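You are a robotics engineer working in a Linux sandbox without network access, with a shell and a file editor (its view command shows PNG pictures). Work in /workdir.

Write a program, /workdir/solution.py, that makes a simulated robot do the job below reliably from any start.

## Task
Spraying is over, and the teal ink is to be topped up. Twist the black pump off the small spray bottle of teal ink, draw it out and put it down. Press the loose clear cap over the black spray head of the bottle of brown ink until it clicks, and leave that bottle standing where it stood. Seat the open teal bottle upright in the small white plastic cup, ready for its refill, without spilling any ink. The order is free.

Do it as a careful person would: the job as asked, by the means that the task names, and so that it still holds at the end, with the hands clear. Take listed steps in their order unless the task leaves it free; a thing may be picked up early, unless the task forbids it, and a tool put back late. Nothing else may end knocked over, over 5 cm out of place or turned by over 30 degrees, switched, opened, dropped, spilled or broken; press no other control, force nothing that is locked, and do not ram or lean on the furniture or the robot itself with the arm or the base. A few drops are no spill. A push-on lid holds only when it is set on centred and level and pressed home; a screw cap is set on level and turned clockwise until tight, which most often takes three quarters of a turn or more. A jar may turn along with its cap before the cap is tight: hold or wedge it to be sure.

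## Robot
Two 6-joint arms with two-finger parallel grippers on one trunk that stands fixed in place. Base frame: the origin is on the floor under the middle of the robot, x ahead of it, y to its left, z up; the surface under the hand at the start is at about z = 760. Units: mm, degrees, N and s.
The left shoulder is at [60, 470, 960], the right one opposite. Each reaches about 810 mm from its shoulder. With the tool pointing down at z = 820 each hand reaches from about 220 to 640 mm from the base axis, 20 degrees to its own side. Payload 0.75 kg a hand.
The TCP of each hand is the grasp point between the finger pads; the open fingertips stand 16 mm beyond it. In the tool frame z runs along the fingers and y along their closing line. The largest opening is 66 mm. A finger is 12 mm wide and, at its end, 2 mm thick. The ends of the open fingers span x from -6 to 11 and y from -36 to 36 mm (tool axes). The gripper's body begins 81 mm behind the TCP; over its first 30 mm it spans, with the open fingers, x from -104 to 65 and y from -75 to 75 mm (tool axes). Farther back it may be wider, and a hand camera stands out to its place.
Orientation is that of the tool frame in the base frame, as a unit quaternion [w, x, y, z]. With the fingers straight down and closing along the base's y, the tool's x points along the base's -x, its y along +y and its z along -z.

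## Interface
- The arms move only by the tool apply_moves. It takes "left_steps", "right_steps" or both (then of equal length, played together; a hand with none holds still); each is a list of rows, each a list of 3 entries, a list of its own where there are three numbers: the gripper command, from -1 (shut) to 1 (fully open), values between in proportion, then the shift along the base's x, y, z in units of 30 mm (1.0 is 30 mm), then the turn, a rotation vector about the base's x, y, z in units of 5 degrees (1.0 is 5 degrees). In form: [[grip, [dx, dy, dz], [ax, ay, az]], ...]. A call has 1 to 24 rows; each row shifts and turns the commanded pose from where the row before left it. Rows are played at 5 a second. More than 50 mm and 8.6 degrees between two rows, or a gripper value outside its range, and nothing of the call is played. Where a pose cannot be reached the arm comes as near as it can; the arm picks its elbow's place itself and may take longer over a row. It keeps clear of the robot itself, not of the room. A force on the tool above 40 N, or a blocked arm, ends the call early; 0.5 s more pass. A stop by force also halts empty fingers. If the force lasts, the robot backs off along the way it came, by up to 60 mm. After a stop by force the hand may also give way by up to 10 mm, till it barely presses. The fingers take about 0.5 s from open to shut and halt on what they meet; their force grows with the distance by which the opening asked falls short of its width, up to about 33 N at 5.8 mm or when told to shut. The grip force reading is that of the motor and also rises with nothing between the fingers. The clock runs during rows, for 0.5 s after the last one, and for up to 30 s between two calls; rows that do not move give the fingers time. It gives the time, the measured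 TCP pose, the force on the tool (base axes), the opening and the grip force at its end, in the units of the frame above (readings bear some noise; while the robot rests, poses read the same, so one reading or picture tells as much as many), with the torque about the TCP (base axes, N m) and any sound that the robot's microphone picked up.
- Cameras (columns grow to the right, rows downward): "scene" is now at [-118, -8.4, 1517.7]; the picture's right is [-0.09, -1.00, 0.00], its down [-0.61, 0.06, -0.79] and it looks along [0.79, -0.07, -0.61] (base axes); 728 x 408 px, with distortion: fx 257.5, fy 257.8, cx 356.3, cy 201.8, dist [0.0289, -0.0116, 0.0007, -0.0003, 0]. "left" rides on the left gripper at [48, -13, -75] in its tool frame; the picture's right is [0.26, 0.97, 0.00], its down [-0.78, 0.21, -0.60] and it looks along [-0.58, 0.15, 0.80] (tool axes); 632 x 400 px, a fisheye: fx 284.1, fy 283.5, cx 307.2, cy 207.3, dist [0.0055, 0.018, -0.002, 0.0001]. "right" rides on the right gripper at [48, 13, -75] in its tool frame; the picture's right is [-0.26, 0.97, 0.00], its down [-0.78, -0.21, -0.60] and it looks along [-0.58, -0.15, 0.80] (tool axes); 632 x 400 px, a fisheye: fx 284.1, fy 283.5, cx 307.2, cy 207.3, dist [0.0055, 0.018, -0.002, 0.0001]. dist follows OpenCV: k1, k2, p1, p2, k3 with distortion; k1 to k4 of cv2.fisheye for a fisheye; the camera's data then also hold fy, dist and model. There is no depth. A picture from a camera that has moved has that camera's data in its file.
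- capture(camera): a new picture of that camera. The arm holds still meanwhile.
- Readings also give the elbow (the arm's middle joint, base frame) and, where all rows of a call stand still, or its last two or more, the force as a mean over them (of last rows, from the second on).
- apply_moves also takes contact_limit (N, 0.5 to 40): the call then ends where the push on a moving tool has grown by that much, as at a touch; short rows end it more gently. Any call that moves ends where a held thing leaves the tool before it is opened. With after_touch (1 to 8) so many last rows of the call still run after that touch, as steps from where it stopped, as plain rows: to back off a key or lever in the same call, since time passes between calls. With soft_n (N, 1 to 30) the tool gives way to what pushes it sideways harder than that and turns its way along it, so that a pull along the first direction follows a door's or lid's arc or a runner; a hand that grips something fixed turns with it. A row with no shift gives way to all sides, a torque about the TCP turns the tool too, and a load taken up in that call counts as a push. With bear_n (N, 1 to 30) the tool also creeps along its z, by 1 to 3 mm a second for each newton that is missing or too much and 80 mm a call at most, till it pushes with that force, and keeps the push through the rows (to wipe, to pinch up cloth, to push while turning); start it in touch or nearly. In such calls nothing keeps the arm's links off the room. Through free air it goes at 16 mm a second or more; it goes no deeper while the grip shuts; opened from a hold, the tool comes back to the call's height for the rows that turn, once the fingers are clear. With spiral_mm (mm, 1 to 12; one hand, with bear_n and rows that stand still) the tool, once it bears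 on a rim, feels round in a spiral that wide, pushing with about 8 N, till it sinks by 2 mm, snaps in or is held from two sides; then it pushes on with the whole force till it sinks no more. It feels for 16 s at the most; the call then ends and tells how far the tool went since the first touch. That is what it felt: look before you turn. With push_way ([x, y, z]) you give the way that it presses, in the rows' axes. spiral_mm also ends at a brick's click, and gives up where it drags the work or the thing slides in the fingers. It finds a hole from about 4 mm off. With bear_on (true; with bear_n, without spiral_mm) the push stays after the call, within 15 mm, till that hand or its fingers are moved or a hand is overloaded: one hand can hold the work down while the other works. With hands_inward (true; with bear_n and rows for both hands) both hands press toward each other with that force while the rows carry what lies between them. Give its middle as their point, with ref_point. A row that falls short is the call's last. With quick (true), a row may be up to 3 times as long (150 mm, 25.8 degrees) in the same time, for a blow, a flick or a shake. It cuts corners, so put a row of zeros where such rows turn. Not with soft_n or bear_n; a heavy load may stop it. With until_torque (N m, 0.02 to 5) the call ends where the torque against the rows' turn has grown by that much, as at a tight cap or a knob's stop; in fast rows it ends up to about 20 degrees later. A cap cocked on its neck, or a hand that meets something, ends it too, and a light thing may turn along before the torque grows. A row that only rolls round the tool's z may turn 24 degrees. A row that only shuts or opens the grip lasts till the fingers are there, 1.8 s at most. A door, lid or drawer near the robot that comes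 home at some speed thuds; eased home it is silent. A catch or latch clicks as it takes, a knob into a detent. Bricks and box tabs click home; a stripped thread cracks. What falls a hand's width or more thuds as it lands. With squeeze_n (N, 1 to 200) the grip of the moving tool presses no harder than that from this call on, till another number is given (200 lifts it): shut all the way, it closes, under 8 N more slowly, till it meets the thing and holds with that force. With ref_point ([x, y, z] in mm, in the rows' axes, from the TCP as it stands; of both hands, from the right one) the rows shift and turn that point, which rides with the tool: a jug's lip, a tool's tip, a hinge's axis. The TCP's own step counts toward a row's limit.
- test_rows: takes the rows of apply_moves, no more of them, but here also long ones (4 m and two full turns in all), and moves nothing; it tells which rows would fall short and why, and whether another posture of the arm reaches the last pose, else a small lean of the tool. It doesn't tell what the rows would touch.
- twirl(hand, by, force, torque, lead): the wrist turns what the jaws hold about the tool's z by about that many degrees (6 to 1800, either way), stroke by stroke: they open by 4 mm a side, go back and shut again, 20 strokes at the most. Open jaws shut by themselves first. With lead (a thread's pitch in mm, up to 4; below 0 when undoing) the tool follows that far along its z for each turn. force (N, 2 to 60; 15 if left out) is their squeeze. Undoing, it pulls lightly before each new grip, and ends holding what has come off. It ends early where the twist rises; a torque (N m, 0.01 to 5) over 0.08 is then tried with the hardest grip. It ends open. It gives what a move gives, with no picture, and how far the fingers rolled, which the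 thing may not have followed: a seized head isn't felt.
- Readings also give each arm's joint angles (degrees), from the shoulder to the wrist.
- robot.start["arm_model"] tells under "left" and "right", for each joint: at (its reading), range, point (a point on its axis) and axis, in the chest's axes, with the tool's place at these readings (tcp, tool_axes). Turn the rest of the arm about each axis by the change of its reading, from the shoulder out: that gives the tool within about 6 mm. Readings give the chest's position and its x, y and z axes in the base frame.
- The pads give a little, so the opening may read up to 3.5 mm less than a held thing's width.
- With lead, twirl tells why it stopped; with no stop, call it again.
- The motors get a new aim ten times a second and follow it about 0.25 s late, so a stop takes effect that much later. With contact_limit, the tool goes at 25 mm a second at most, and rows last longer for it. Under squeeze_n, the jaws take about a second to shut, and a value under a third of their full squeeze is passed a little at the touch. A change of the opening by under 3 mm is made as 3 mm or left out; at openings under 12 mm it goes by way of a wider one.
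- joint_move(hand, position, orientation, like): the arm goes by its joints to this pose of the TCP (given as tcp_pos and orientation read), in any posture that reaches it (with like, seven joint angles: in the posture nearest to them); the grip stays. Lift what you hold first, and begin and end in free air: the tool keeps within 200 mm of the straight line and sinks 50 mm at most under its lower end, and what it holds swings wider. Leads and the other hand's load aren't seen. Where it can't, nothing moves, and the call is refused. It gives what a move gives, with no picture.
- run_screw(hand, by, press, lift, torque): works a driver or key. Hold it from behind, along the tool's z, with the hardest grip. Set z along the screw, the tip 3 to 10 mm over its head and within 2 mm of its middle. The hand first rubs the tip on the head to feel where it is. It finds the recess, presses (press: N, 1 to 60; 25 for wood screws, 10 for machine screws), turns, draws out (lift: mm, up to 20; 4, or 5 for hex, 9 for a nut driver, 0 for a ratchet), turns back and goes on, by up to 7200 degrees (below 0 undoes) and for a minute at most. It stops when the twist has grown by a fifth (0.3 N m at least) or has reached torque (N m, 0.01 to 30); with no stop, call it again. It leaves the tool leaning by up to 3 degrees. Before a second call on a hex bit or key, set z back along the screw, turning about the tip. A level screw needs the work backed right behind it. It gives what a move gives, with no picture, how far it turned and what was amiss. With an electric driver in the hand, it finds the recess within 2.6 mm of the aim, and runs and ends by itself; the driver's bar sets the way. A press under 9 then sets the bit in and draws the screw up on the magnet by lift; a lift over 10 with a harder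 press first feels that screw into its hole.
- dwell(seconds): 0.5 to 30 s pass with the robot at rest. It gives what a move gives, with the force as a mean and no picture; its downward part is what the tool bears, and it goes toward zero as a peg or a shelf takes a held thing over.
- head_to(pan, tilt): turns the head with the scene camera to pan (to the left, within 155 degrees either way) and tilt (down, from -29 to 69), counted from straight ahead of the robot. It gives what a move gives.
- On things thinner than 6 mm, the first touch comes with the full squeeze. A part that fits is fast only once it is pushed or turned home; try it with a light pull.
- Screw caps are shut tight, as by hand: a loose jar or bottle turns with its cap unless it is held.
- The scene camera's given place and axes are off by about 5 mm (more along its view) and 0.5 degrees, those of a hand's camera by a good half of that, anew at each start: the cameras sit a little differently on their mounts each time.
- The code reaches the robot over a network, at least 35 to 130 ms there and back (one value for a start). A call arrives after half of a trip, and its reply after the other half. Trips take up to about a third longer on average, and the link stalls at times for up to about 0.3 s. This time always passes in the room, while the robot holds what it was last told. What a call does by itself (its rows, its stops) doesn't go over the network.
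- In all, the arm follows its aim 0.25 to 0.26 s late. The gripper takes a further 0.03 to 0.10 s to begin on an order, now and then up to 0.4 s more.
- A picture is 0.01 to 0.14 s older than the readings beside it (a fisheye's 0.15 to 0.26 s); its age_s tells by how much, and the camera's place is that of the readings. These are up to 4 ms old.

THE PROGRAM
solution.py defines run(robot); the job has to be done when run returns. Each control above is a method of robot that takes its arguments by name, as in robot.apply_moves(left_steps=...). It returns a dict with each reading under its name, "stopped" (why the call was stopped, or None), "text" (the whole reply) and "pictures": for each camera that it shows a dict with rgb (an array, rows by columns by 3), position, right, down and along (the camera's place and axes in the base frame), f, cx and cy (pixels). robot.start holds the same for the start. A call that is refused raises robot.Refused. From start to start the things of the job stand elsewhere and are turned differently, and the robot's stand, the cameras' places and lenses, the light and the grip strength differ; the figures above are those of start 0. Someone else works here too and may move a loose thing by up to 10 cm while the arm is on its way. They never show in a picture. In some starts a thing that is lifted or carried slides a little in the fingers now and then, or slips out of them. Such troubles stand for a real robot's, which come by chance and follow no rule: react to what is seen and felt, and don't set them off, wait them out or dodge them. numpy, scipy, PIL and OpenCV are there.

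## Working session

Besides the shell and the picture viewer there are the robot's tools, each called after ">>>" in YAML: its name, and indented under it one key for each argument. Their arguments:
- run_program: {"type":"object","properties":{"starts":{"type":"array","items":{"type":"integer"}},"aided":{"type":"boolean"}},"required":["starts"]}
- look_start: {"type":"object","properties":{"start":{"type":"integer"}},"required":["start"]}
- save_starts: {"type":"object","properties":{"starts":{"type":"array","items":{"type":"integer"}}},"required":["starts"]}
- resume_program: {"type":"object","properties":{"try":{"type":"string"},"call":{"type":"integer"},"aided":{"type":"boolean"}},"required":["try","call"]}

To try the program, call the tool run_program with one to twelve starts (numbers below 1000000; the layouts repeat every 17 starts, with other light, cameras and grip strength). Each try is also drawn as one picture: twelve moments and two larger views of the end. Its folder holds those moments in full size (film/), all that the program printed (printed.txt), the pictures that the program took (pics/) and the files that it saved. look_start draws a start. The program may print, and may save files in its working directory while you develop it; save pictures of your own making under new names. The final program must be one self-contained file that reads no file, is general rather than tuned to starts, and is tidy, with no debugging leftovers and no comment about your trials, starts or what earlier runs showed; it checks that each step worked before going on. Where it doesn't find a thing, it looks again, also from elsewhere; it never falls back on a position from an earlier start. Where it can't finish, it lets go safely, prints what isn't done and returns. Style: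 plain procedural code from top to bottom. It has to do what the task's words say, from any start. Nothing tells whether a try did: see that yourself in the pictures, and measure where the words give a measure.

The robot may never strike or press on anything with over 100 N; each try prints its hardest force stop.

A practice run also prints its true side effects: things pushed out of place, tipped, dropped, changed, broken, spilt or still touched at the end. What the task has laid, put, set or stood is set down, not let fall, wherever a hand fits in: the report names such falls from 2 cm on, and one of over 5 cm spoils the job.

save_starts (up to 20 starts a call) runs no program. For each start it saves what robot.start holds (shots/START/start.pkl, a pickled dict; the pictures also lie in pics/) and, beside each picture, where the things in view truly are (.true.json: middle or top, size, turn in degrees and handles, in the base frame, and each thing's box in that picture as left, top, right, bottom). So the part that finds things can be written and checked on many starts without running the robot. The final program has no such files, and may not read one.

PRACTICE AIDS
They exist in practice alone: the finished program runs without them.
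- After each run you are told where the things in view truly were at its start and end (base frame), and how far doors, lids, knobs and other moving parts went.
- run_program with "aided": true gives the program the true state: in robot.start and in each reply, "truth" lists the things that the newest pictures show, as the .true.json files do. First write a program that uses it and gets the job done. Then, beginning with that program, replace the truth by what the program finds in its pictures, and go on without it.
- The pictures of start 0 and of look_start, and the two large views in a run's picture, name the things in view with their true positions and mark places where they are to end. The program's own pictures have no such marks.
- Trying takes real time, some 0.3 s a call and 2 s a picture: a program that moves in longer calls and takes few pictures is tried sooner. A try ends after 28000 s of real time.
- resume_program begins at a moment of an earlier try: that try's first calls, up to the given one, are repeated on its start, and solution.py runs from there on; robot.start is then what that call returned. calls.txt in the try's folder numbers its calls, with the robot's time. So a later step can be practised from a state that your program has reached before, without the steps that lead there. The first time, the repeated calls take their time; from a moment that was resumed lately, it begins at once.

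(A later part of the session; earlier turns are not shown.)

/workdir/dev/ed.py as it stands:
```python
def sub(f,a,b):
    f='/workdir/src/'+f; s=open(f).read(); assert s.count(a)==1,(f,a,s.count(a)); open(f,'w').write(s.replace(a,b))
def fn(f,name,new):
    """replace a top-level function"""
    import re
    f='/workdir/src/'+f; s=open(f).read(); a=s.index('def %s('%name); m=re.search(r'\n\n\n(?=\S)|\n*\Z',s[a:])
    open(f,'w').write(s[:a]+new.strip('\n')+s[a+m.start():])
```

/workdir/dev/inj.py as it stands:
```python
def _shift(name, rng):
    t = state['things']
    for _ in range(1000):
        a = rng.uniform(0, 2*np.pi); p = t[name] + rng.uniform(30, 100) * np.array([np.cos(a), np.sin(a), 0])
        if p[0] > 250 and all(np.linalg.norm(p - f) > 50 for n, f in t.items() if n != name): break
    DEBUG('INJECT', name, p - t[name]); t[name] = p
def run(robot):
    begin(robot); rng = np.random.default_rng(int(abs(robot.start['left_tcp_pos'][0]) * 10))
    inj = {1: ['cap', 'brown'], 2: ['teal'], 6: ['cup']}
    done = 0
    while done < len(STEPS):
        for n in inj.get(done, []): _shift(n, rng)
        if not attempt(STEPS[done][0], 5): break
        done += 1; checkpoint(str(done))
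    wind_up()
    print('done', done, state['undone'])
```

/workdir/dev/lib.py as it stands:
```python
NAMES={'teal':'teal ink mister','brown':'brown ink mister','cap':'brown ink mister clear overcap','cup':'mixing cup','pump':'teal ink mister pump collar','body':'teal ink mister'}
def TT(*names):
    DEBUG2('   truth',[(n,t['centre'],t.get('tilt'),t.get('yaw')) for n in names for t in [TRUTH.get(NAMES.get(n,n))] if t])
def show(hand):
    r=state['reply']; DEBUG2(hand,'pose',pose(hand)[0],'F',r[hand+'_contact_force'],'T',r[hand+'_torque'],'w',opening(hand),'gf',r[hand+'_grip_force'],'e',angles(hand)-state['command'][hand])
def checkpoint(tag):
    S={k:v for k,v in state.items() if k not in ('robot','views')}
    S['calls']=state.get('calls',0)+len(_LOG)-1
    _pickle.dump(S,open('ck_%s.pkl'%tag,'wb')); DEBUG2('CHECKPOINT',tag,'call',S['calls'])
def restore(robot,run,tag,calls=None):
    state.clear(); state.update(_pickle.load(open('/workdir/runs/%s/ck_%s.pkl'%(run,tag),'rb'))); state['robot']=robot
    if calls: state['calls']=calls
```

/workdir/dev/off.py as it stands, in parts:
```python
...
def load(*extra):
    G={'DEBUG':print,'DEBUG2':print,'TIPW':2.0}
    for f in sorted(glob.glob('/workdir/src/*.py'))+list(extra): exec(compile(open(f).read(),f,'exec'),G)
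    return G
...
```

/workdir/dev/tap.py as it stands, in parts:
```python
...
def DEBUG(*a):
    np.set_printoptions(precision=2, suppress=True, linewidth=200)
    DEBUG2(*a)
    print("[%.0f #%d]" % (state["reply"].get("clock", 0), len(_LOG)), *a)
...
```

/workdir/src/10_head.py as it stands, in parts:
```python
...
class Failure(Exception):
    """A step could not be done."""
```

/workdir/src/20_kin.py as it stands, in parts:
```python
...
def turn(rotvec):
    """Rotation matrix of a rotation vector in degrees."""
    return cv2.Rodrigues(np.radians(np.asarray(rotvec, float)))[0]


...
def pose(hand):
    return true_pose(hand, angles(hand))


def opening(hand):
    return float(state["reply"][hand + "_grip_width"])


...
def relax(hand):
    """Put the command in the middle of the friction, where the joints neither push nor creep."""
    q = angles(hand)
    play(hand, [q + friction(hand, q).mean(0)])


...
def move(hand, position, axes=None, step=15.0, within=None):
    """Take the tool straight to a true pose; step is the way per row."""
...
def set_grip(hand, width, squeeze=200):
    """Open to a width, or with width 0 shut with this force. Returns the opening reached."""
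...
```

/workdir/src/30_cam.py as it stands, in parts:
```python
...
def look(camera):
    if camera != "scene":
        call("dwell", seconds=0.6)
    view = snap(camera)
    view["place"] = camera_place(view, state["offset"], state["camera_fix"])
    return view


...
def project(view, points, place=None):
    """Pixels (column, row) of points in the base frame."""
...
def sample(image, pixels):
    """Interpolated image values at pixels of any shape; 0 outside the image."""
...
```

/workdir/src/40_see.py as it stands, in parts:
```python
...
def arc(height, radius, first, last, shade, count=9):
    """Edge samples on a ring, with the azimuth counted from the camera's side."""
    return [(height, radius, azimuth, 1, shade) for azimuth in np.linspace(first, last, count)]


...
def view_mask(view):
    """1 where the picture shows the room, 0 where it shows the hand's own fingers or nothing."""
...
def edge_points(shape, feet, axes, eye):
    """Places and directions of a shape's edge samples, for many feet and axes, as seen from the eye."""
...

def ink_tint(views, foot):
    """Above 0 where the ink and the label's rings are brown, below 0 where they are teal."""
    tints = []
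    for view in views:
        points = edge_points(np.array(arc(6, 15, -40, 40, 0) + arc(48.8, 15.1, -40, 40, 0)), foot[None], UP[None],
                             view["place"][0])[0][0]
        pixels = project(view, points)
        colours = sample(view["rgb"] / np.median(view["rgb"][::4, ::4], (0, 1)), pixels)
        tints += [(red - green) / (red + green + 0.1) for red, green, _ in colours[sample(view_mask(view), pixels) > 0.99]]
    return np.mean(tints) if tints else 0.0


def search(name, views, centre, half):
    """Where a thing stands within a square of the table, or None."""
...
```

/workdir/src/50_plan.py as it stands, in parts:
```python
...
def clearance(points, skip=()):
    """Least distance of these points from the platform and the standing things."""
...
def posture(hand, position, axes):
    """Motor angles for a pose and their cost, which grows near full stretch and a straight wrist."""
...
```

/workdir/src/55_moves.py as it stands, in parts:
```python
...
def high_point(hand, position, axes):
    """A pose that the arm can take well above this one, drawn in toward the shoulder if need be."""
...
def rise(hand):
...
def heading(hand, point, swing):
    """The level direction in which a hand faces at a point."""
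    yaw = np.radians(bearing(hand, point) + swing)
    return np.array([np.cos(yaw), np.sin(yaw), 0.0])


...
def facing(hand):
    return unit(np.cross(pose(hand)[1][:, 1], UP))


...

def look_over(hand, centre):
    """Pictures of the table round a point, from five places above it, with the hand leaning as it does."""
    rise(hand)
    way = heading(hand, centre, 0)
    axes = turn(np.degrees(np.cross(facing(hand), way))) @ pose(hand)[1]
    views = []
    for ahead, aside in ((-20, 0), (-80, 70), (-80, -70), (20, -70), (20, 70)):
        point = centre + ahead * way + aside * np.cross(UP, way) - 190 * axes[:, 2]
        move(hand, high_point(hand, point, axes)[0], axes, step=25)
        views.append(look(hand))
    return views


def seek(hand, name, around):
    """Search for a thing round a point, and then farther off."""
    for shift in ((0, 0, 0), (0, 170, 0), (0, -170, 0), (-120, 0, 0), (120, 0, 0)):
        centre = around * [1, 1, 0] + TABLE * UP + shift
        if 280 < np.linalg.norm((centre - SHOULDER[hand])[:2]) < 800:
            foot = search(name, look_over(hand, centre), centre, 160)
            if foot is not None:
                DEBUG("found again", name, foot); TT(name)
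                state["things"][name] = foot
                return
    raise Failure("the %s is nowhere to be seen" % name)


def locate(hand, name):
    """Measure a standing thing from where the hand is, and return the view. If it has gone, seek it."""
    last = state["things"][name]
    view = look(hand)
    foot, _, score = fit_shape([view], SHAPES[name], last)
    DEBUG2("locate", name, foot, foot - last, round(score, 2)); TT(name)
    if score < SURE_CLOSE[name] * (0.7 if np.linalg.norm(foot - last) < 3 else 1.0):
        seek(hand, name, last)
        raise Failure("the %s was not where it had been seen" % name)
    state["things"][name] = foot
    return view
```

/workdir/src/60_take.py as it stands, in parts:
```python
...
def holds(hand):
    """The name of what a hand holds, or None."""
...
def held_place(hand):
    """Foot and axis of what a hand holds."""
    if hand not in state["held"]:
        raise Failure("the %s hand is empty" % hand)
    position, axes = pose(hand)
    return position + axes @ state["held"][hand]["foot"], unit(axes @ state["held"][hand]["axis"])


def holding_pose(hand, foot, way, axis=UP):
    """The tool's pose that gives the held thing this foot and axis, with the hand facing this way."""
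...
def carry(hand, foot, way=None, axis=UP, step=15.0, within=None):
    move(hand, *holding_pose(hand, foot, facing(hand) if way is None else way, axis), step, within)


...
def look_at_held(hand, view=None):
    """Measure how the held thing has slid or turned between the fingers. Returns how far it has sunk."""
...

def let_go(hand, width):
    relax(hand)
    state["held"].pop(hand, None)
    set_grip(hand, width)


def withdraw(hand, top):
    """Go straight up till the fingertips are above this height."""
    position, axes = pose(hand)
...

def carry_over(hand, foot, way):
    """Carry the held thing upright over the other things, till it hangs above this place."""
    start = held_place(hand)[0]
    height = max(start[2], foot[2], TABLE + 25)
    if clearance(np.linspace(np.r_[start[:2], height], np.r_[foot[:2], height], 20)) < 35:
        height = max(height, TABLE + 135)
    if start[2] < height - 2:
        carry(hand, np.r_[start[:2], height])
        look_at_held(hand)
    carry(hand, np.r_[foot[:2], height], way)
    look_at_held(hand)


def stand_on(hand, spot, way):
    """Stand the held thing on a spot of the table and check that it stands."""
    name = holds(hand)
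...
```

```bash
cd /workdir/dev && python3 - <<'EOF'
from ed import *
fn('40_see.py','ink_tint','''
def ink_tint(views, foot):
    """Above 0 where the ink and the label's rings are redder than the table, below 0 where they are teal."""
    rings, tints = np.array(arc(6, 15, -40, 40, 0) + arc(48.8, 15.1, -40, 40, 0)), []
    for view in views:
        pixels = project(view, edge_points(rings, foot[None], UP[None], view["place"][0])[0][0])
        red, green, _ = np.moveaxis(view["rgb"], -1, 0)
        redness = (red - green) / (red + green + 10)
        table = np.percentile(redness[view["grey"] > np.percentile(view["grey"], 60)], 75)
        tints += list(sample(redness, pixels)[sample(view_mask(view), pixels) > 0.99] - table)
    return np.mean(tints) if tints else 0.0
''')
fn('55_moves.py','look_over','''
def look_past_held(hand):
    """A picture in which whatever the hand holds is masked."""
    view = look(hand)
    if holds(hand):
        radius, height = BULK[holds(hand)]
        box = np.array(list(itertools.product((-radius, radius), (-radius, radius), (-3, height + 3))))
        pixels = project(view, held_place(hand)[0] + box)
        cv2.fillConvexPoly(view_mask(view), cv2.convexHull(np.round(pixels).astype(np.int32)), 0)
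    return view


def look_over(hand, centre):
    """Pictures of the table round a point, from five places above it, with the hand leaning as it does."""
    rise(hand)
    way = heading(hand, centre, 0)
    axes = turn(np.degrees(np.cross(facing(hand), way))) @ pose(hand)[1]
    views = []
    for ahead, aside in ((-20, 0), (-80, 70), (-80, -70), (20, -70), (20, 70)):
        point = centre + ahead * way + aside * np.cross(UP, way) - 190 * axes[:, 2]
        point += max(0, 140 - (point - WRIST_TO_TCP * axes[:, 2] - SHOULDER[hand]) @ way) * way
        move(hand, high_point(hand, point, axes)[0], axes, step=25)
        views.append(look_past_held(hand))
    return views
''')
fn('55_moves.py','seek','''
def seek(hand, name, around):
    """Search for a thing round a point, and then farther off and from other sides."""
    views = []
    for half, shift in ((130, (0, 0, 0)), (160, (0, 150, 0)), (200, (0, -150, 0)), (260, (-120, 0, 0)), (320, (120, 0, 0))):
        views += look_over(hand, np.maximum(around + shift, [PLATFORM_FRONT, -np.inf, TABLE]))
        foot = search(name, views, around, half)
        if foot is not None:
            DEBUG("found again", name, foot); TT(name)
            state["things"][name] = foot
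            return
    raise Failure("the %s is nowhere to be seen" % name)
''')
sub('55_moves.py','np.linalg.norm(foot - last) < 3 else','np.linalg.norm(foot - last) < 5 else')
fn('60_take.py','let_go','''
def let_go(hand, width):
    """Open a little, so that what clings to a pad is not dragged along, and then to this width."""
    relax(hand)
    if state["held"].pop(hand, None) and width > opening(hand) + 9:
        set_grip(hand, opening(hand) + 5)
    set_grip(hand, width)
''')
fn('60_take.py','carry_over','''
def carry_over(hand, foot, way):
    """Carry the held thing upright over the other things, till it hangs above this place or just short of it."""
    start = held_place(hand)[0]
    height = max(min(start[2], TABLE + 135), foot[2], TABLE + 25)
    if clearance(np.linspace(np.r_[start[:2], height], np.r_[foot[:2], height], 20)) < 35:
        height = max(height, TABLE + 135)
    if start[2] < height - 2:
        carry(hand, np.r_[start[:2], height])
        look_at_held(hand)
    position, axes = holding_pose(hand, np.r_[foot[:2], height], way)
    points = [position - short * heading(hand, position, 0) for short in range(0, 41, 10)]
    move(hand, next((point for point in points if posture(hand, point, axes)[0] is not None), position), axes)
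    look_at_held(hand)
''')
EOF
cd /workdir; ./build.sh dev/lib.py dev/inj.py; python3 - <<'EOF'
import sys; sys.path.insert(0,'/workdir/dev')
from off import *
G=load()
L,views,truth=restore(G,'/workdir/runs/027_start5')
vs=[v for v in views if 618<v['i']<638]
G['state']['things']={}
print(len(vs), G['search']('cup',vs,np.array([259,378,760.]),130))
vs=[v for v in views if 335<v['i']<354]
print(len(vs), G['search']('teal',vs,np.array([426,230,760.]),130))
EOF
```

```text
search cup [331.5 428.  760. ] 1.2521692397766442  next [1.25 0.45 0.43 0.4 ]
5 [331.5 428.  760. ]
search teal [474.75 256.88 760.  ] 0.9439661406954993 -0.069619164 next [0.94 0.26 0.03 0.02]
5 [474.75 256.88 760.  ]
```

>>> run_program:
  starts: [5,12,6,9]
  aided: true

```text
start 5: the program ran to its end; ended at 622 s after 549 calls; force stops 0; side effects: none; picture: runs/029_start5/film.png
truly, at the start (base frame, mm): teal ink mister middle [474.0, 262.0, 797.0], turned -45.0 degrees; brown ink mister pump collar middle [368.0, 368.0, 806.0], turned -45.0 degrees; mixing cup top [330.0, 431.0, 764.0], turned 85.0 degrees; brown ink mister spray head middle [368.0, 368.0, 859.0], slid to -0.0 (shut 0.0, open 5.0); teal ink mister spray head middle [474.0, 262.0, 859.0], slid to -0.0 (shut 0.0, open 5.0); teal ink mister clear overcap middle [474.0, 262.0, 856.0], turned -45.0 degrees; brown ink mister middle [368.0, 368.0, 797.0], turned -45.0 degrees; teal ink mister pump collar middle [474.0, 262.0, 806.0], turned -45.0 degrees; mixing cup middle [330.0, 431.0, 788.0], turned 85.0 degrees; brown ink mister clear overcap middle [233.0, 375.0, 775.0], turned -45.0 degrees
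truly, at the end (base frame, mm): teal ink mister middle [332.0, 430.0, 801.0], turned -45.0 degrees; brown ink mister pump collar middle [368.0, 368.0, 806.0], turned -45.0 degrees; mixing cup top [331.0, 431.0, 764.0], turned 85.0 degrees; brown ink mister spray head middle [368.0, 368.0, 859.0], slid to -0.0 (shut 0.0, open 5.0); brown ink mister clear overcap middle [368.0, 368.0, 856.0], turned -54.0 degrees; mixing cup middle [331.0, 431.0, 788.0], turned 85.0 degrees; brown ink mister middle [368.0, 368.0, 797.0], turned -45.0 degrees; filigree diamond ornament middle [423.0, 639.0, 763.0], turned -45.0 degrees; keyhole ornament middle [412.0, 674.0, 763.0], turned -45.0 degrees; paint-stained paper sheet middle [427.0, 682.0, 762.0], its own corners [[249.0, 645.0, 761.0], [403.0, 502.0, 761.0], [595.0, 717.0, 778.0], [451.0, 862.0, 765.0]], 100% lying open; scroll ornament middle [465.0, 666.0, 763.0], turned -45.0 degrees; acanthus leaf ornament middle [395.0, 710.0, 764.0], turned -45.0 degrees; clock dial ornament middle [458.0, 709.0, 763.0], turned -45.0 degrees; silicone craft mat middle [519.0, 647.0, 760.0], turned -45.0 degrees; water mister middle [519.0, 736.0, 776.0], turned 68.0 degrees
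truly, parts that move: brown ink mister spray head slides from 0 (shut) to 5 (open) mm: -0 at the start, -0 to -0 on the way, -0 at the end; teal ink mister spray head slides from 0 (shut) to 5 (open) mm: -0 at the start, -0 to -0 on the way, -0 at the end; heat tool switch slides from 0 (shut) to 8 (open) mm: 0 at the start, 0 to 0 on the way, 0 at the end
[64 #69] INJECT cap [ 28.45 -41.39   0.  ]
[64 #69] INJECT brown [ 73.05 -19.42   0.  ]
[113 #99] found again cap [234.12 371.26 760.  ]
Trouble: the cap was not where it had been seen.
[192 #173] found again brown [368.97 362.47 760.  ]
Trouble: the brown was not where it had been seen.
[290 #270] over [ 0.09 -0.08 99.1 ]
[315 #296]   TEXT apply_moves ['heard: snap']
[322 #302] INJECT teal [-47.9  -29.31   0.  ]
[354 #335] found again teal [474.52 256.46 760.  ]
Trouble: the teal was not where it had been seen.
[536 #464] INJECT cup [-72.54 -49.94   0.  ]
[572 #495] found again cup [331.63 428.08 760.  ]
Trouble: the cup was not where it had been seen.
[617 #545] seated [ 0.11 -0.81  4.  ] 1.0693961726298802
done 7 []
cpu 32.970479527

start 12: the program ran to its end; ended at 734 s after 671 calls; force stops 0; side effects: none; picture: runs/029_start12/film.png
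truly, at the start (base frame, mm): teal ink mister middle [420.0, -150.0, 797.0], turned -90.0 degrees; brown ink mister pump collar middle [420.0, 0.0, 806.0], turned -90.0 degrees; mixing cup top [417.0, 58.0, 764.0], turned 179.0 degrees; teal ink mister spray head middle [420.0, -150.0, 859.0], slid to -0.0 (shut 0.0, open 5.0); teal ink mister clear overcap middle [420.0, -150.0, 856.0], turned -90.0 degrees; teal ink mister pump collar middle [420.0, -150.0, 806.0], turned -90.0 degrees; brown ink mister spray head middle [420.0, 0.0, 859.0], slid to -0.0 (shut 0.0, open 5.0); brown ink mister clear overcap middle [330.0, 100.0, 775.0], turned -90.0 degrees; brown ink mister middle [420.0, 0.0, 797.0], turned -90.0 degrees; mixing cup middle [417.0, 58.0, 788.0], turned 179.0 degrees; felt wax dauber middle [550.0, -380.0, 793.0], turned -90.0 degrees; filigree diamond ornament middle [651.0, 153.0, 763.0], turned -90.0 degrees; keyhole ornament middle [668.0, 185.0, 763.0], turned -90.0 degrees; paint-stained paper sheet middle [684.0, 180.0, 762.0], its own corners [[532.0, 280.0, 761.0], [540.0, 70.0, 761.0], [828.0, 86.0, 778.0], [829.0, 290.0, 765.0]], 100% lying open
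truly, at the end (base frame, mm): teal ink mister middle [421.0, 56.0, 801.0], turned -26.0 degrees; brown ink mister pump collar middle [420.0, -1.0, 806.0], turned -90.0 degrees; mixing cup top [419.0, 56.0, 764.0], turned 179.0 degrees; teal ink mister clear overcap middle [350.0, 296.0, 773.0], turned 129.0 degrees; teal ink mister spray head middle [352.0, 298.0, 773.0], slid to -0.0 (shut 0.0, open 5.0); teal ink mister pump collar middle [320.0, 257.0, 775.0], turned 129.0 degrees; felt wax dauber middle [550.0, -380.0, 793.0], turned -90.0 degrees; paper violet middle [558.0, 442.0, 789.0], turned -90.0 degrees; brown ink mister spray head middle [420.0, -1.0, 859.0], slid to -0.0 (shut 0.0, open 5.0); brown ink mister clear overcap middle [420.0, -1.0, 856.0], turned -66.0 degrees; paper violet middle [556.0, 498.0, 789.0], turned -90.0 degrees
truly, parts that move: teal ink mister spray head slides from 0 (shut) to 5 (open) mm: -0 at the start, -0 to -0 on the way, -0 at the end; brown ink mister spray head slides from 0 (shut) to 5 (open) mm: -0 at the start, -0 to -0 on the way, -0 at the end; heat tool switch slides from 0 (shut) to 8 (open) mm: 0 at the start, 0 to 0 on the way, 0 at the end
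[63 #69] INJECT cap [73.82 49.07  0.  ]
[63 #69] INJECT brown [84.4 -3.6  0. ]
[119 #99] found again cap [334.84  99.99 760.  ]
Trouble: the cap was not where it had been seen.
[181 #153] found again brown [425.17  -1.44 760.  ]
Trouble: the brown was not where it had been seen.
[263 #232] over [-0.4   0.25 95.09]
[330 #314]   TEXT apply_moves ['heard: snap']
[337 #320] INJECT teal [ 59.09 -20.52   0.  ]
[372 #353] found again teal [ 424.24 -151.86  760.  ]
Trouble: the teal was not where it had been seen.
[652 #591] INJECT cup [91.02 25.25  0.  ]
[688 #625] found again cup [421.92  56.91 760.  ]
Trouble: the cup was not where it had been seen.
[727 #665] seated [ 2.11 -4.97  4.  ] 0.9540667508526187
done 7 []
cpu 49.183500473

start 6: the program ran to its end; ended at 786 s after 735 calls; force stops 0; side effects: teal mister tipped; teal mister was dropped, not set down; teal mister overcap was dropped, not set down; picture: runs/029_start6/film.png
truly, at the start (base frame, mm): teal ink mister middle [686.0, 474.0, 797.0], turned -45.0 degrees; brown ink mister pump collar middle [580.0, 580.0, 806.0], turned -45.0 degrees; mixing cup top [387.0, 762.0, 764.0], turned -15.0 degrees; brown ink mister spray head middle [580.0, 580.0, 859.0], slid to -0.0 (shut 0.0, open 5.0); brown ink mister clear overcap middle [445.0, 587.0, 775.0], turned -45.0 degrees; brown ink mister middle [580.0, 580.0, 797.0], turned -45.0 degrees; teal ink mister spray head middle [686.0, 474.0, 859.0], slid to -0.0 (shut 0.0, open 5.0); teal ink mister clear overcap middle [686.0, 474.0, 856.0], turned -45.0 degrees; teal ink mister pump collar middle [686.0, 474.0, 806.0], turned -45.0 degrees; mixing cup middle [387.0, 762.0, 788.0], turned -15.0 degrees
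truly, at the end (base frame, mm): teal ink mister middle [593.0, 424.0, 775.0], turned 23.0 degrees; brown ink mister pump collar middle [580.0, 580.0, 806.0], turned -45.0 degrees; mixing cup top [387.0, 762.0, 764.0], turned -15.0 degrees; mixing cup middle [387.0, 762.0, 788.0], turned -15.0 degrees; brown ink mister spray head middle [580.0, 580.0, 859.0], slid to -0.0 (shut 0.0, open 5.0); brown ink mister clear overcap middle [580.0, 580.0, 856.0], turned -60.0 degrees
truly, parts that move: brown ink mister spray head slides from 0 (shut) to 5 (open) mm: -0 at the start, -0 to -0 on the way, -0 at the end; teal ink mister spray head slides from 0 (shut) to 5 (open) mm: -0 at the start, -0 to -0 on the way, -0 at the end
[65 #69] INJECT cap [-51.37  70.02   0.  ]
[65 #69] INJECT brown [ -6.25 -37.9    0.  ]
[114 #99] found again cap [446.27 585.18 760.  ]
Trouble: the cap was not where it had been seen.
[171 #153] found again brown [581.39 579.01 760.  ]
Trouble: the brown was not where it had been seen.
[278 #266] over [-0.09  0.32 98.18]
[300 #288]   TEXT apply_moves ['heard: snap']
[306 #294] INJECT teal [28.83 23.99  0.  ]
[342 #327] found again teal [687.22 472.02 760.  ]
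Trouble: the teal was not where it had been seen.
[421 #404]   TEXT apply_moves ['heard: thud', 'stopped in row 17 (left hand): the held thing left the tool; the commanded pose is now the measured one']
Trouble: the left hand was stopped: stopped in row 17 (left hand): the held thing left the tool; the commanded pose is now the measured one.
The teal has slipped out of the left hand.
Trouble: the teal is nowhere to be seen.
Trouble: the teal is nowhere to be seen.
Trouble: the teal is nowhere to be seen.
done 2 []
cpu 49.571941674

start 9: the program ran to its end; ended at 673 s after 563 calls; force stops 0; side effects: none; picture: runs/029_start9/film.png
truly, at the start (base frame, mm): teal ink mister middle [470.0, -150.0, 797.0], turned -90.0 degrees; brown ink mister pump collar middle [470.0, 0.0, 806.0], turned -90.0 degrees; mixing cup top [449.0, 177.0, 764.0], turned -34.0 degrees; mixing cup middle [449.0, 177.0, 788.0], turned -34.0 degrees; brown ink mister clear overcap middle [380.0, 100.0, 775.0], turned -90.0 degrees; teal ink mister spray head middle [470.0, -150.0, 859.0], slid to -0.0 (shut 0.0, open 5.0); teal ink mister clear overcap middle [470.0, -150.0, 856.0], turned -90.0 degrees; brown ink mister spray head middle [470.0, 0.0, 859.0], slid to -0.0 (shut 0.0, open 5.0); teal ink mister pump collar middle [470.0, -150.0, 806.0], turned -90.0 degrees; brown ink mister middle [470.0, 0.0, 797.0], turned -90.0 degrees; paper violet middle [608.0, 442.0, 789.0], turned -90.0 degrees; filigree diamond ornament middle [701.0, 153.0, 763.0], turned -90.0 degrees; keyhole ornament middle [718.0, 185.0, 763.0], turned -90.0 degrees; acanthus leaf ornament middle [732.0, 222.0, 764.0], turned -90.0 degrees; paper violet middle [665.0, 428.0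, 789.0], turned -90.0 degrees; paint-stained paper sheet middle [734.0, 180.0, 762.0], its own corners [[582.0, 280.0, 761.0], [590.0, 70.0, 761.0], [878.0, 86.0, 778.0], [879.0, 291.0, 765.0]], 100% lying open
truly, at the end (base frame, mm): teal ink mister middle [452.0, 176.0, 801.0], turned -23.0 degrees; brown ink mister pump collar middle [470.0, 0.0, 806.0], turned -90.0 degrees; mixing cup top [450.0, 177.0, 764.0], turned -35.0 degrees; teal ink mister pump collar middle [365.0, 275.0, 775.0], turned 144.0 degrees; teal ink mister clear overcap middle [393.0, 317.0, 773.0], turned 144.0 degrees; teal ink mister spray head middle [394.0, 319.0, 773.0], slid to -0.0 (shut 0.0, open 5.0); mixing cup middle [450.0, 177.0, 788.0], turned -35.0 degrees; felt wax dauber middle [600.0, -380.0, 793.0], turned -90.0 degrees; paper violet middle [608.0, 442.0, 789.0], turned -90.0 degrees
truly, parts that move: teal ink mister spray head slides from 0 (shut) to 5 (open) mm: -0 at the start, -0 to -0 on the way, -0 at the end; brown ink mister spray head slides from 0 (shut) to 5 (open) mm: -0 at the start, -0 to -0 on the way, -0 at the end
[66 #69] INJECT cap [41.74 29.05  0.  ]
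[66 #69] INJECT brown [-10.96 -98.6    0.  ]
[120 #99] found again cap [372.83 100.53 760.  ]
Trouble: the cap was not where it had been seen.
[185 #153] found again brown [462.01  -0.49 760.  ]
Trouble: the brown was not where it had been seen.
[265 #223] over [ 0.82 -0.64 99.54]
[291 #250]   TEXT apply_moves ['heard: snap']
[297 #256] INJECT teal [ 6.08 69.05  0.  ]
[335 #289] found again teal [ 462.81 -149.34  760.  ]
Trouble: the teal was not where it had been seen.
[602 #499] INJECT cup [14.83 39.82  0.  ]
[636 #529] found again cup [442.43 175.18 760.  ]
Trouble: the cup was not where it had been seen.
[667 #559] seated [ 0.09 -0.19  4.  ] 1.10628853234871
done 7 []
cpu 46.375445878
```

```bash
cd /workdir && awk -F'[#\\]]' '$2>=327 && $2<=412' runs/029_start6/fine.txt | grep -v "step\|settle\|creep" | cut -c1-220
```

```text
[342 #327] search teal [687.22 472.02 760.  ] 1.2237579145451438 -0.1716389 next [ 1.22  0.04  0.03 -0.01]
[342 #327] found again teal [687.22 472.02 760.  ]
[342 #327]    truth [('teal', [686.0, 474.0, 797.0], 0, -45.0)]
[342 #327] TROUBLE the teal was not where it had been seen
[342 #327]    truth [('teal', [686.0, 474.0, 797.0], 0, -45.0), ('brown', [580.0, 580.0, 797.0], 0, -45.0), ('cap', [580.0, 580.0, 856.0], 0, -60.0), ('cup', [387.0, 762.0, 788.0], 0, -15.0), ('pump', [686.0, 474.0, 806.
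[346 #329] relay 24.630598517134466 left [30, 0] [570.39 469.16 760.  ]
[351 #333]    moved left [1.  1.2 0.3]
[353 #335] locate teal [687.36 472.24 760.  ] [0.14 0.22 0.  ] 1.6
[353 #335]    truth [('teal', [686.0, 474.0, 797.0], 0, -45.0)]
[357 #337]    moved left [ 0.3 -0.6  0.5]
[358 #339] locate teal [686.29 472.67 760.  ] [-1.07  0.43  0.  ] 1.82
[358 #339]    truth [('teal', [686.0, 474.0, 797.0], 0, -45.0)]
[361 #340] left pose [687.62 472.78 842.99] F [17.0, 0.2, 1.3] T [0.15, 0.49, 0.04] w 25.9 gf 22.1 e [-0.03  1.51  0.44  0.01 -0.28 -0.3 ]
[363 #342]    moved left [ 1.3 -0.2  3.4]
[364 #344] held teal slid -0.2 across 0.9 turned 0.0 1.97 2 [684.85 473.22 768.33] 25.9 tool [42.24 -0.22 71.69]
[364 #344]    truth [('teal', [684.0, 474.0, 806.0], 1, -45.0)]
[366 #346]    moved left [ 2.6 -1.2  6. ]
[367 #348] held teal slid 0.0 across 0.0 turned 0.0 1.99 2 [680.86 474.81 779.02] 25.9 tool [42.24 -0.22 71.69]
[367 #348]    truth [('teal', [680.0, 476.0, 816.0], 1, -45.0)]
[371 #350]    moved left [1.1 0.5 2.2]
[372 #352] held teal slid 0.0 across 0.0 turned 0.0 2.16 2 [568.42 468.39 782.66] 25.9 tool [42.24 -0.22 71.69]
[372 #352]    truth [('teal', [568.0, 470.0, 820.0], 0, -45.0)]
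[374 #354]    moved left [ 1.7 -1.1  2.2]
[389 #373] left pose [571.47 469.46 842.88] F [-12.2, -1.3, 8.1] T [0.11, 0.25, -0.04] w 25.9 gf 22.2 e [ 0.16 -0.29  0.16  0.28  0.72 -0.3 ]
[389 #373] put [ 0.03 -0.22 -0.32]
[396 #378]    moved left [ 0.4 -0.1  1.2]
[397 #380] locate teal [571.08 468.85 760.  ] [ 0.7  -0.31  0.  ] 1.36
[397 #380]    truth [('teal', [570.0, 470.0, 797.0], 0, -45.0)]
[399 #382]    moved left [ 0.5 -1.3  1.9]
[406 #387]    moved left [-0.   0.5  1.7]
[407 #389] locate teal [571.71 469.16 760.  ] [0.63 0.31 0.  ] 0.92
[407 #389]    truth [('teal', [570.0, 470.0, 797.0], 0, -45.0)]
[410 #391]    moved left [ 0.5 -1.2 -0.5]
[412 #393] locate teal [570.76 468.77 760.  ] [-0.95 -0.39  0.  ] 1.08
[412 #393]    truth [('teal', [570.0, 470.0, 797.0], 0, -45.0)]
[416 #398]    moved left [0.5 0.1 0.4]
[418 #399] left pose [570.68 468.94 842.65] F [2.1, 0.2, -0.6] T [-0.04, -0.07, 0.0] w 25.9 gf 21.6 e [ 0.02  1.47  0.45 -0.19 -0.19 -0.  ]
[420 #401]    moved left [-0.5  0.1  0.9]
[421 #403] held teal slid 0.0 across 0.0 turned 0.0 1.66 2 [571.76 469.52 771.07] 25.9 tool [ 0.07  0.   82.65]
[421 #403]    truth [('teal', [571.0, 471.0, 808.0], 0, -45.0)]
[421 #403] meeting (np.float64(35.99827675829794), 7, array([300., 140., 940.]))
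[421 #404]   TEXT apply_moves ['heard: thud', 'stopped in row 17 (left hand): the held thing left the tool; the commanded pose is now the measured one']
[426 #404] TROUBLE the left hand was stopped: stopped in row 17 (left hand): the held thing left the tool; the commanded pose is now the measured one
[426 #404]    truth [('teal', [593.0, 424.0, 775.0], 91, 23.0), ('brown', [580.0, 580.0, 797.0], 0, -45.0), ('cap', [580.0, 580.0, 856.0], 0, -60.0), ('cup', [387.0, 762.0, 788.0], 0, -15.0), ('pump', [596.0, 415.0, 774.
[435 #410]    moved left [-0.4 -1.  -0.1]
[436 #412] locate teal [568.92 478.81 760.  ] [-3.    9.72  0.  ] -0.0
[436 #412]    truth [('teal', [593.0, 424.0, 775.0], 91, 23.0)]
```

```bash
cd /workdir && awk -F'[#\\]]' '$2>=150' runs/024_start6/fine.txt | grep -E "held (teal|body)|TEXT|TROUBLE|relay|stroke" | cut -c1-150 | head -30; echo; awk -F'[#\\]]' '$2>=150' runs/025_start6/fine.txt | grep -E "held teal|TEXT|TROUBLE|relay" | cut -c1-150 | head -30
```

```text
[171 #162]   TEXT apply_moves ['heard: snap']
[184 #173] relay 24.674118880091694 left [30, 0] [570.39 469.16 760.  ]
[202 #188] held teal slid -0.4 across -0.1 turned 0.4 1.88 -0.5 [685.14 471.98 769.99] 25.9
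[205 #192] held teal slid -0.4 across -0.1 turned 0.4 1.77 0.0 [683.41 471.52 782.54] 25.9
[210 #196] held teal slid -0.1 across 0.0 turned 0.1 1.78 0.0 [568.65 469.41 782.  ] 25.9
[246 #229] held teal slid -9.8 across -0.1 turned 0.0 1.55 -10.0 [569.55 469.34 762.48] 25.6
[259 #243] held teal slid -0.2 across -0.1 turned 0.1 1.6 0.0 [569.8  472.07 771.04] 25.9
[265 #247] held teal slid -0.1 across 0.3 turned 0.2 1.65 0.0 [569.76 472.35 939.26] 25.9
[277 #252] held teal slid 0.1 across 0.1 turned 0.1 1.94 0.0 [300.07 139.56 939.18] 25.9
[280 #256] held teal slid 0.0 across 0.0 turned 0.0 1.91 0.0 [300.42 139.83 939.18] 25.9
[301 #274] held body slid 0.0 across 0.0 turned 0.0 0.61 -1.0 [306.25 144.54 942.76] 25.9
[302 #276] held body slid 0.0 across 0.0 turned 0.0 0.66 -1.0 [306.17 144.56 942.76] 25.9
[319 #283] stroke 1.8381647660183944
[320 #285] held body slid 0.0 across 0.0 turned 0.0 0.72 -0.5 [305.75 144.86 944.2 ] 24.3
[340 #293] stroke 7.665848257638572
[341 #295] held body slid 0.0 across 0.0 turned 0.0 0.74 -0.5 [305.8  144.81 944.4 ] 24.3
[363 #305] stroke 8.419760684186258
[371 #311] held body slid 0.0 across 0.0 turned 0.0 0.2 0.0 [304.39 145.32 944.86] 22.7
[410 #333] held body slid 0.0 across 0.0 turned 0.0 0.15 0.0 [305.91 144.91 944.77] 22.4
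[440 #353] held body slid 0.0 across 0.0 turned 0.0 0.01 -2.0 [293.75 139.64 942.59] 25.0
[457 #359] held body slid 0.0 across 0.0 turned 0.0 -0.15 -1.5 [387.85 761.83 943.14] 24.6
[463 #363] held body slid 0.0 across 0.0 turned 0.0 0.2 -2.0 [389.39 760.29 838.58] 24.6
[467 #367] held body slid 0.0 across 0.0 turned 0.0 0.05 -2.0 [389.27 759.86 799.52] 23.4
[470 #369] TROUBLE the left hand has met something on its way down
[475 #373] held body slid -18.0 across -0.0 turned 0.0 -0.09 -18.0 [390.84 764.99 876.03] 23.4
[478 #377] held body slid 0.0 across 0.0 turned 0.0 0.04 -2.0 [390.69 760.36 894.  ] 23.4
[482 #381] held body slid -24.5 across 0.0 turned 0.0 0.15 -24.5 [390.83 760.58 814.98] 23.4
[487 #386] held body slid -30.0 across 0.0 turned 0.0 0.49 -30.0 [403.44 769.93 768.73] 23.4

[188 #179]   TEXT apply_moves ['heard: snap']
[200 #190] relay 24.74814288708784 left [30, 0] [570.18 467.89 760.  ]
[219 #206] held teal slid 0.0 across 0.0 turned 0.0 1.57 2 [683.41 474.75 769.38] 25.9 tool [41.39 -0.   72.38]
[222 #210] held teal slid 0.0 across 0.0 turned 0.0 1.51 2 [680.7  474.47 781.63] 25.9 tool [41.39  0.   72.38]
[228 #214] held teal slid 0.0 across 0.0 turned 0.0 1.71 2 [569.88 467.48 783.24] 25.9 tool [41.39 -0.   72.38]
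[268 #256] held teal slid 0.0 across 0.0 turned 0.0 1.55 2 [573.42 464.46 772.16] 25.9 tool [ 1.07 -0.   82.82]
[275 #260] held teal slid 0.0 across 0.0 turned 0.0 1.68 2 [573.54 465.43 940.06] 25.9 tool [ 1.07 -0.   82.82]
[287 #265] held teal slid 0.0 across 0.0 turned 0.0 1.7 2 [298.73 138.83 939.31] 25.9 tool [ 1.07 -0.   82.82]
[290 #269] held teal slid 0.0 across 0.0 turned 0.0 1.72 2 [301.01 140.83 939.46] 25.9 tool [ 1.07 -0.   82.82]
```

```bash
cd /workdir/dev && cat > slips.py <<'EOF'
import pickle,sys,glob,numpy as np
from scipy.spatial.transform import Rotation as R
np.set_printoptions(precision=0,suppress=True)
N=['teal ink mister','teal ink mister pump collar','brown ink mister clear overcap']
for r in sys.argv[1:]:
    try: L=pickle.load(open(r+'/log.pkl','rb'))
    except Exception: continue
    prev={}; t0={}; out=[]
    for i,(n,k,o) in enumerate(L):
        if 'left_tcp_pos' not in o: continue
        T={t['name']:t for t in o.get('truth') or [] if 'centre' in t}
        for h in ('left','right'):
            w=o[h+'_grip_width']; held=o[h+'_grip_force']>5 and 14<w<32
            p=np.array(o[h+'_tcp_pos']); q=o[h+'_orientation']; A=R.from_quat([*q[1:],q[0]]).as_matrix()
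            if held and h not in t0: t0[h]=(o['clock'],p)
            for nm in N:
                if nm not in T: continue
                rel=A.T@(np.array(T[nm]['centre'])-p); key=(h,nm)
                if key in prev and (held or w<14) and np.linalg.norm(rel-prev[key][0])>3.5 and (nm!=N[1] or w<14 or rel[2]>0) and not (h=='right' and nm==N[1]):
                    out.append('#%d %s %s d%s w%.0f z%.0f->%.0f t+%.0f..%.0f'%(i,h[0],nm[-6:],rel-prev[key][0],w,prev[key][1][2]-t0[h][1][2],p[2]-t0[h][1][2],prev[key][2]-t0[h][0],o['clock']-t0[h][0]))
                if held and np.linalg.norm(rel)<60: prev[key]=(rel,p,o['clock'])
                else: prev.pop(key,None)
            if not held:
                t0.pop(h,None)
                for nm in N: prev.pop((h,nm),None)
    print(r[-11:],[x for x in out if 'mister' in x or 'vercap' in x or 't+' in x][:6])
EOF
python3 slips.py ../runs/0{19,20,21,22,23,24,25,26,27,29}* | cut -c1-420
```

```text
/019_start0 ['#79 l mister d[ -7. -10.   2.] w26 z179->181 t+37..86', '#79 l collar d[ -6. -10.   0.] w26 z179->181 t+37..86']
/020_start0 ['#4 l mister d[ 4.  4. -1.] w25 z0->1 t+0..3', '#4 l collar d[ 4.  5. -1.] w25 z0->1 t+0..3', '#4 r mister d[ 1. -0. -9.] w24 z-0->1 t+7..10', '#5 l collar d[ 4. -1. -1.] w25 z1->3 t+3..5', '#5 r mister d[ 1. -0. -7.] w22 z1->1 t+10..12', '#6 l mister d[-4. -2. -0.] w25 z3->4 t+5..8']
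/021_start0 ['#5 l mister d[ 2.  4. -0.] w26 z0->1 t+1..3', '#5 l collar d[ 2.  4. -0.] w26 z0->1 t+1..3', '#6 l mister d[-3.  6.  1.] w26 z1->2 t+3..6', '#6 l collar d[-3.  6.  0.] w26 z1->2 t+3..6', '#7 l mister d[-7.  1.  1.] w26 z2->3 t+6..8', '#7 l collar d[-6.  1.  1.] w26 z2->3 t+6..8']
/022_start1 ['#91 l vercap d[ 0.  4. -1.] w24 z11->135 t+4..7', '#237 l mister d[-6. -2.  2.] w26 z0->2 t+0..6', '#237 l collar d[-5. -3. -0.] w26 z0->2 t+0..6', '#238 l mister d[ 4. -3.  0.] w26 z2->2 t+6..8', '#245 l mister d[-7. -4.  3.] w26 z0->3 t+0..6', '#245 l collar d[-7. -3. -1.] w26 z0->3 t+0..6']
023_start12 ['#267 l mister d[ -2. -11.   1.] w26 z0->2 t+0..5', '#267 l collar d[ -1. -10.   0.] w26 z0->2 t+0..5', '#268 l mister d[5. 2. 1.] w26 z2->3 t+5..7', '#268 l collar d[ 5.  2. -1.] w26 z2->3 t+5..7', '#277 l mister d[-1. -9.  3.] w26 z0->3 t+0..5', '#277 l collar d[-0. -9. -0.] w26 z0->3 t+0..5']
/023_start3 []
/023_start5 ['#300 l mister d[12. -5.  2.] w26 z0->3 t+0..5', '#300 l collar d[11. -5. -0.] w26 z0->3 t+0..5', '#301 l mister d[-0.  6. -1.] w26 z3->4 t+5..7', '#301 l collar d[-0.  6. -1.] w26 z3->4 t+5..7', '#310 l mister d[13. -6.  3.] w26 z0->3 t+0..6', '#310 l collar d[10. -4. -1.] w26 z0->3 t+0..6']
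/023_start6 []
024_start22 ['#419 l mister d[10. -5.  1.] w26 z0->2 t+0..5', '#419 l collar d[ 9. -4. -1.] w26 z0->2 t+0..5', '#419 r mister d[ 0.  0. -6.] w22 z0->1 t+10..16', '#420 l mister d[-0.  5.  1.] w26 z2->3 t+5..7', '#420 l collar d[-1.  4.  1.] w26 z2->3 t+5..7', '#432 l mister d[ 13. -10.   3.] w26 z0->4 t+0..5']
024_start29 ['#391 l mister d[-1. -9.  1.] w25 z0->2 t+0..6', '#391 l collar d[ -0. -10.   0.] w25 z0->2 t+0..6', '#392 l mister d[4. 2. 1.] w25 z2->3 t+6..7', '#392 l collar d[4. 2. 1.] w25 z2->3 t+6..7', '#401 l mister d[ -1. -10.   4.] w26 z0->4 t+0..5', '#401 l collar d[ -1. -10.  -0.] w26 z0->4 t+0..5']
/024_start3 ['#189 r mister d[-2.  3. -2.] w26 z24->22 t+6..12', '#283 l mister d[-3.  2.  4.] w26 z0->4 t+0..5', '#283 l collar d[-4.  1.  1.] w26 z0->4 t+0..5', '#285 l mister d[-0.  1.  5.] w26 z4->9 t+7..8', '#286 l mister d[-1.  1. 84.] w26 z9->93 t+8..13', '#303 l collar d[-13.  -1.  -4.] w26 z-212->-244 t+38..41']
/024_start6 ['#225 l mister d[0. 0. 9.] w26 z0->12 t+0..1', '#225 l collar d[ 0.  0. 10.] w26 z0->12 t+0..1', '#280 l mister d[4. 0. 2.] w26 z0->2 t+0..5', '#290 l mister d[ 5. -2.  2.] w26 z0->2 t+0..5', '#292 l mister d[-0.  0.  5.] w26 z3->8 t+7..8', '#302 l mister d[ 5. -5.  2.] w25 z0->4 t+0..5']
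025_start10 ['#277 l mister d[ 16. -22.   1.] w26 z0->2 t+0..6', '#277 l collar d[ 16. -21.  -0.] w26 z0->2 t+0..6', '#278 l mister d[ 5. 12.  1.] w26 z2->3 t+6..8', '#278 l collar d[ 5. 11. -0.] w26 z2->3 t+6..8', '#287 l mister d[ 15. -23.   3.] w26 z0->3 t+0..6', '#287 l collar d[ 15. -21.  -1.] w26 z0->3 t+0..6']
025_start22 ['#192 l mister d[ 0. -1.  8.] w26 z0->11 t+0..1', '#192 l collar d[ 0. -1.  8.] w26 z0->11 t+0..1', '#260 l mister d[13. -6.  1.] w26 z0->2 t+0..5', '#260 l collar d[12. -5. -1.] w26 z0->2 t+0..5', '#260 r mister d[ 0.  0. -7.] w26 z0->1 t+10..16', '#261 l mister d[0. 7. 1.] w26 z2->3 t+5..7']
/025_start6 ['#305 r mister d[ 0.  1. -5.] w26 z0->1 t+10..16', '#317 l mister d[-1.  1.  4.] w26 z4->8 t+7..8', '#318 l mister d[-3.  4. 86.] w26 z8->94 t+8..13', '#334 l collar d[-12.   1.  -4.] w26 z-215->-245 t+39..42']
/025_start7 ['#290 l mister d[ 9. -3.  2.] w26 z0->2 t+0..5', '#290 l collar d[ 8. -2.  0.] w26 z0->2 t+0..5', '#290 r mister d[-0. -0. -6.] w26 z0->0 t+11..16', '#291 l mister d[0. 4. 1.] w26 z2->3 t+5..7', '#303 l mister d[10. -6.  2.] w26 z0->2 t+0..5', '#303 l collar d[ 7. -3.  0.] w26 z0->2 t+0..5']
026_start11 ['#273 l mister d[-6.  1.  1.] w25 z0->3 t+0..5', '#273 l collar d[-5.  0.  1.] w25 z0->3 t+0..5', '#273 r mister d[ 1. -0. -7.] w26 z0->1 t+11..16', '#274 l mister d[ 2. -3.  1.] w25 z3->3 t+5..8', '#287 l mister d[-9. -3.  2.] w24 z0->3 t+0..5', '#287 l collar d[-7. -3. -0.] w24 z0->3 t+0..5']
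/026_start2 ['#263 l mister d[-16.  10.   2.] w26 z0->3 t+0..5', '#263 l collar d[-15.   9.   0.] w26 z0->3 t+0..5', '#263 r mister d[-0.  0. -5.] w26 z0->1 t+10..16', '#264 l mister d[-0. -9.  0.] w26 z3->4 t+5..7', '#264 l collar d[ 0. -8.  0.] w26 z3->4 t+5..7', '#277 l mister d[-17.   8.   3.] w25 z0->4 t+0..5']
026_start39 ['#95 l vercap d[ 1. -3. -1.] w23 z12->134 t+3..6', '#255 l mister d[11. -6.  2.] w26 z0->2 t+0..5', '#255 l collar d[10. -5. -0.] w26 z0->2 t+0..5', '#255 r mister d[-0.  0. -5.] w24 z0->1 t+10..16', '#256 l mister d[2. 7. 1.] w26 z2->3 t+5..8', '#256 l collar d[ 1.  6. -0.] w26 z2->3 t+5..8']
/026_start4 ['#308 l mister d[2. 6. 3.] w26 z0->3 t+0..6', '#308 l collar d[1. 8. 1.] w26 z0->3 t+0..6', '#308 r mister d[ 0.  1. -6.] w26 z0->0 t+10..16', '#321 l mister d[2. 3. 2.] w26 z0->3 t+0..5', '#321 l collar d[-1.  5. -0.] w26 z0->3 t+0..5', '#322 l collar d[-3. -2. -0.] w26 z3->4 t+5..7']
/026_start8 ['#334 l mister d[ 2. 14.  2.] w26 z0->3 t+0..6', '#334 l collar d[ 1. 14. -0.] w26 z0->3 t+0..6', '#334 r mister d[-0. -0. -4.] w26 z-0->1 t+11..16', '#335 l mister d[-6. -2.  1.] w26 z3->3 t+6..8', '#335 l collar d[-6. -3. -0.] w26 z3->3 t+6..8', '#347 l mister d[ 1. 11.  4.] w26 z0->4 t+0..5']
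/026_start9 ['#289 l mister d[-1. 19.  2.] w25 z0->2 t+0..5', '#289 l collar d[-2. 18.  0.] w25 z0->2 t+0..5', '#289 r mister d[-0.  1. -4.] w26 z0->0 t+12..17', '#290 l mister d[-6. -5. -0.] w25 z2->3 t+5..7', '#290 l collar d[-7. -5. -0.] w25 z2->3 t+5..7', '#299 l mister d[ 0. 17.  3.] w26 z0->3 t+0..5']
/027_start1 ['#120 l vercap d[0. 3. 1.] w24 z10->136 t+4..7', '#158 l vercap d[ 0. -4. -0.] w24 z197->24 t+45..51', '#460 l mister d[-7. -4.  2.] w26 z0->2 t+0..5', '#460 l collar d[-6. -4. -0.] w26 z0->2 t+0..5', '#460 r mister d[-0.  0. -6.] w26 z0->0 t+11..16', '#461 l mister d[ 4. -2.  0.] w26 z2->2 t+5..8']
027_start12 ['#119 r vercap d[-1. -4. -1.] w23 z9->132 t+3..7', '#141 r vercap d[ 3. -4.  2.] w23 z198->199 t+28..31', '#157 r vercap d[-1.  5.  1.] w22 z198->19 t+47..52', '#479 l mister d[-2. -9.  1.] w26 z0->2 t+0..5', '#479 l collar d[ -1. -10.   0.] w26 z0->2 t+0..5', '#479 r mister d[-0.  0. -6.] w26 z0->2 t+11..16']
/027_start3 ['#330 r mister d[-2.  3. -2.] w26 z22->21 t+6..12', '#412 l mister d[-2.  3.  2.] w26 z0->2 t+0..5', '#412 r mister d[-1. -0. -5.] w26 z1->1 t+10..16', '#431 l mister d[-0.  0.  5.] w26 z4->9 t+8..8', '#436 l mister d[-5.  4. 81.] w26 z10->91 t+11..16', '#453 l collar d[-12.   0.  -3.] w26 z-215->-245 t+41..44']
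/027_start5 ['#143 l vercap d[ 1. -3. -1.] w23 z12->135 t+3..6', '#533 l mister d[11. -6.  1.] w26 z0->3 t+0..5', '#533 l collar d[10. -5.  0.] w26 z0->3 t+0..5', '#533 r mister d[ 0.  1. -7.] w26 z0->2 t+11..16', '#534 l mister d[1. 6. 0.] w26 z3->4 t+5..7', '#534 l collar d[-0.  5.  0.] w26 z3->4 t+5..7']
029_start12 ['#119 r vercap d[-1. -5.  0.] w24 z11->131 t+3..6', '#133 r vercap d[-1. -2.  5.] w24 z195->198 t+20..22', '#141 r vercap d[ 2. -3.  2.] w24 z197->198 t+28..30', '#157 r vercap d[ 1.  4. -0.] w24 z135->11 t+47..51', '#514 l mister d[ -1. -11.   1.] w26 z0->3 t+0..6', '#514 l collar d[ -0. -10.   0.] w26 z0->3 t+0..6']
/029_start5 ['#119 l vercap d[ 1. -4. -1.] w23 z12->138 t+3..6', '#393 l mister d[11. -6.  1.] w26 z0->2 t+0..5', '#393 l collar d[10. -4. -1.] w26 z0->2 t+0..5', '#394 l mister d[-0.  7.  1.] w26 z2->3 t+5..8', '#394 l collar d[-0.  6.  1.] w26 z2->3 t+5..8', '#404 l mister d[13. -4.  4.] w26 z0->4 t+0..5']
/029_start6 ['#403 l mister d[-22. -47. 199.] w0 z11->178 t+3..8', '#403 l collar d[-25. -56. 210.] w0 z11->178 t+3..8']
/029_start9 ['#123 r vercap d[-4.  0.  1.] w24 z131->134 t+9..14', '#133 r vercap d[ 2. -4.  4.] w24 z197->202 t+21..24', '#137 r vercap d[ 1. -4.  1.] w24 z202->203 t+26..28', '#141 r vercap d[-4.  7. -0.] w24 z203->200 t+30..32', '#149 r vercap d[ 2. -5.  0.] w24 z200->201 t+38..41', '#199 l vercap d[ 2. -3. -0.] w24 z10->134 t+3..7']
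```

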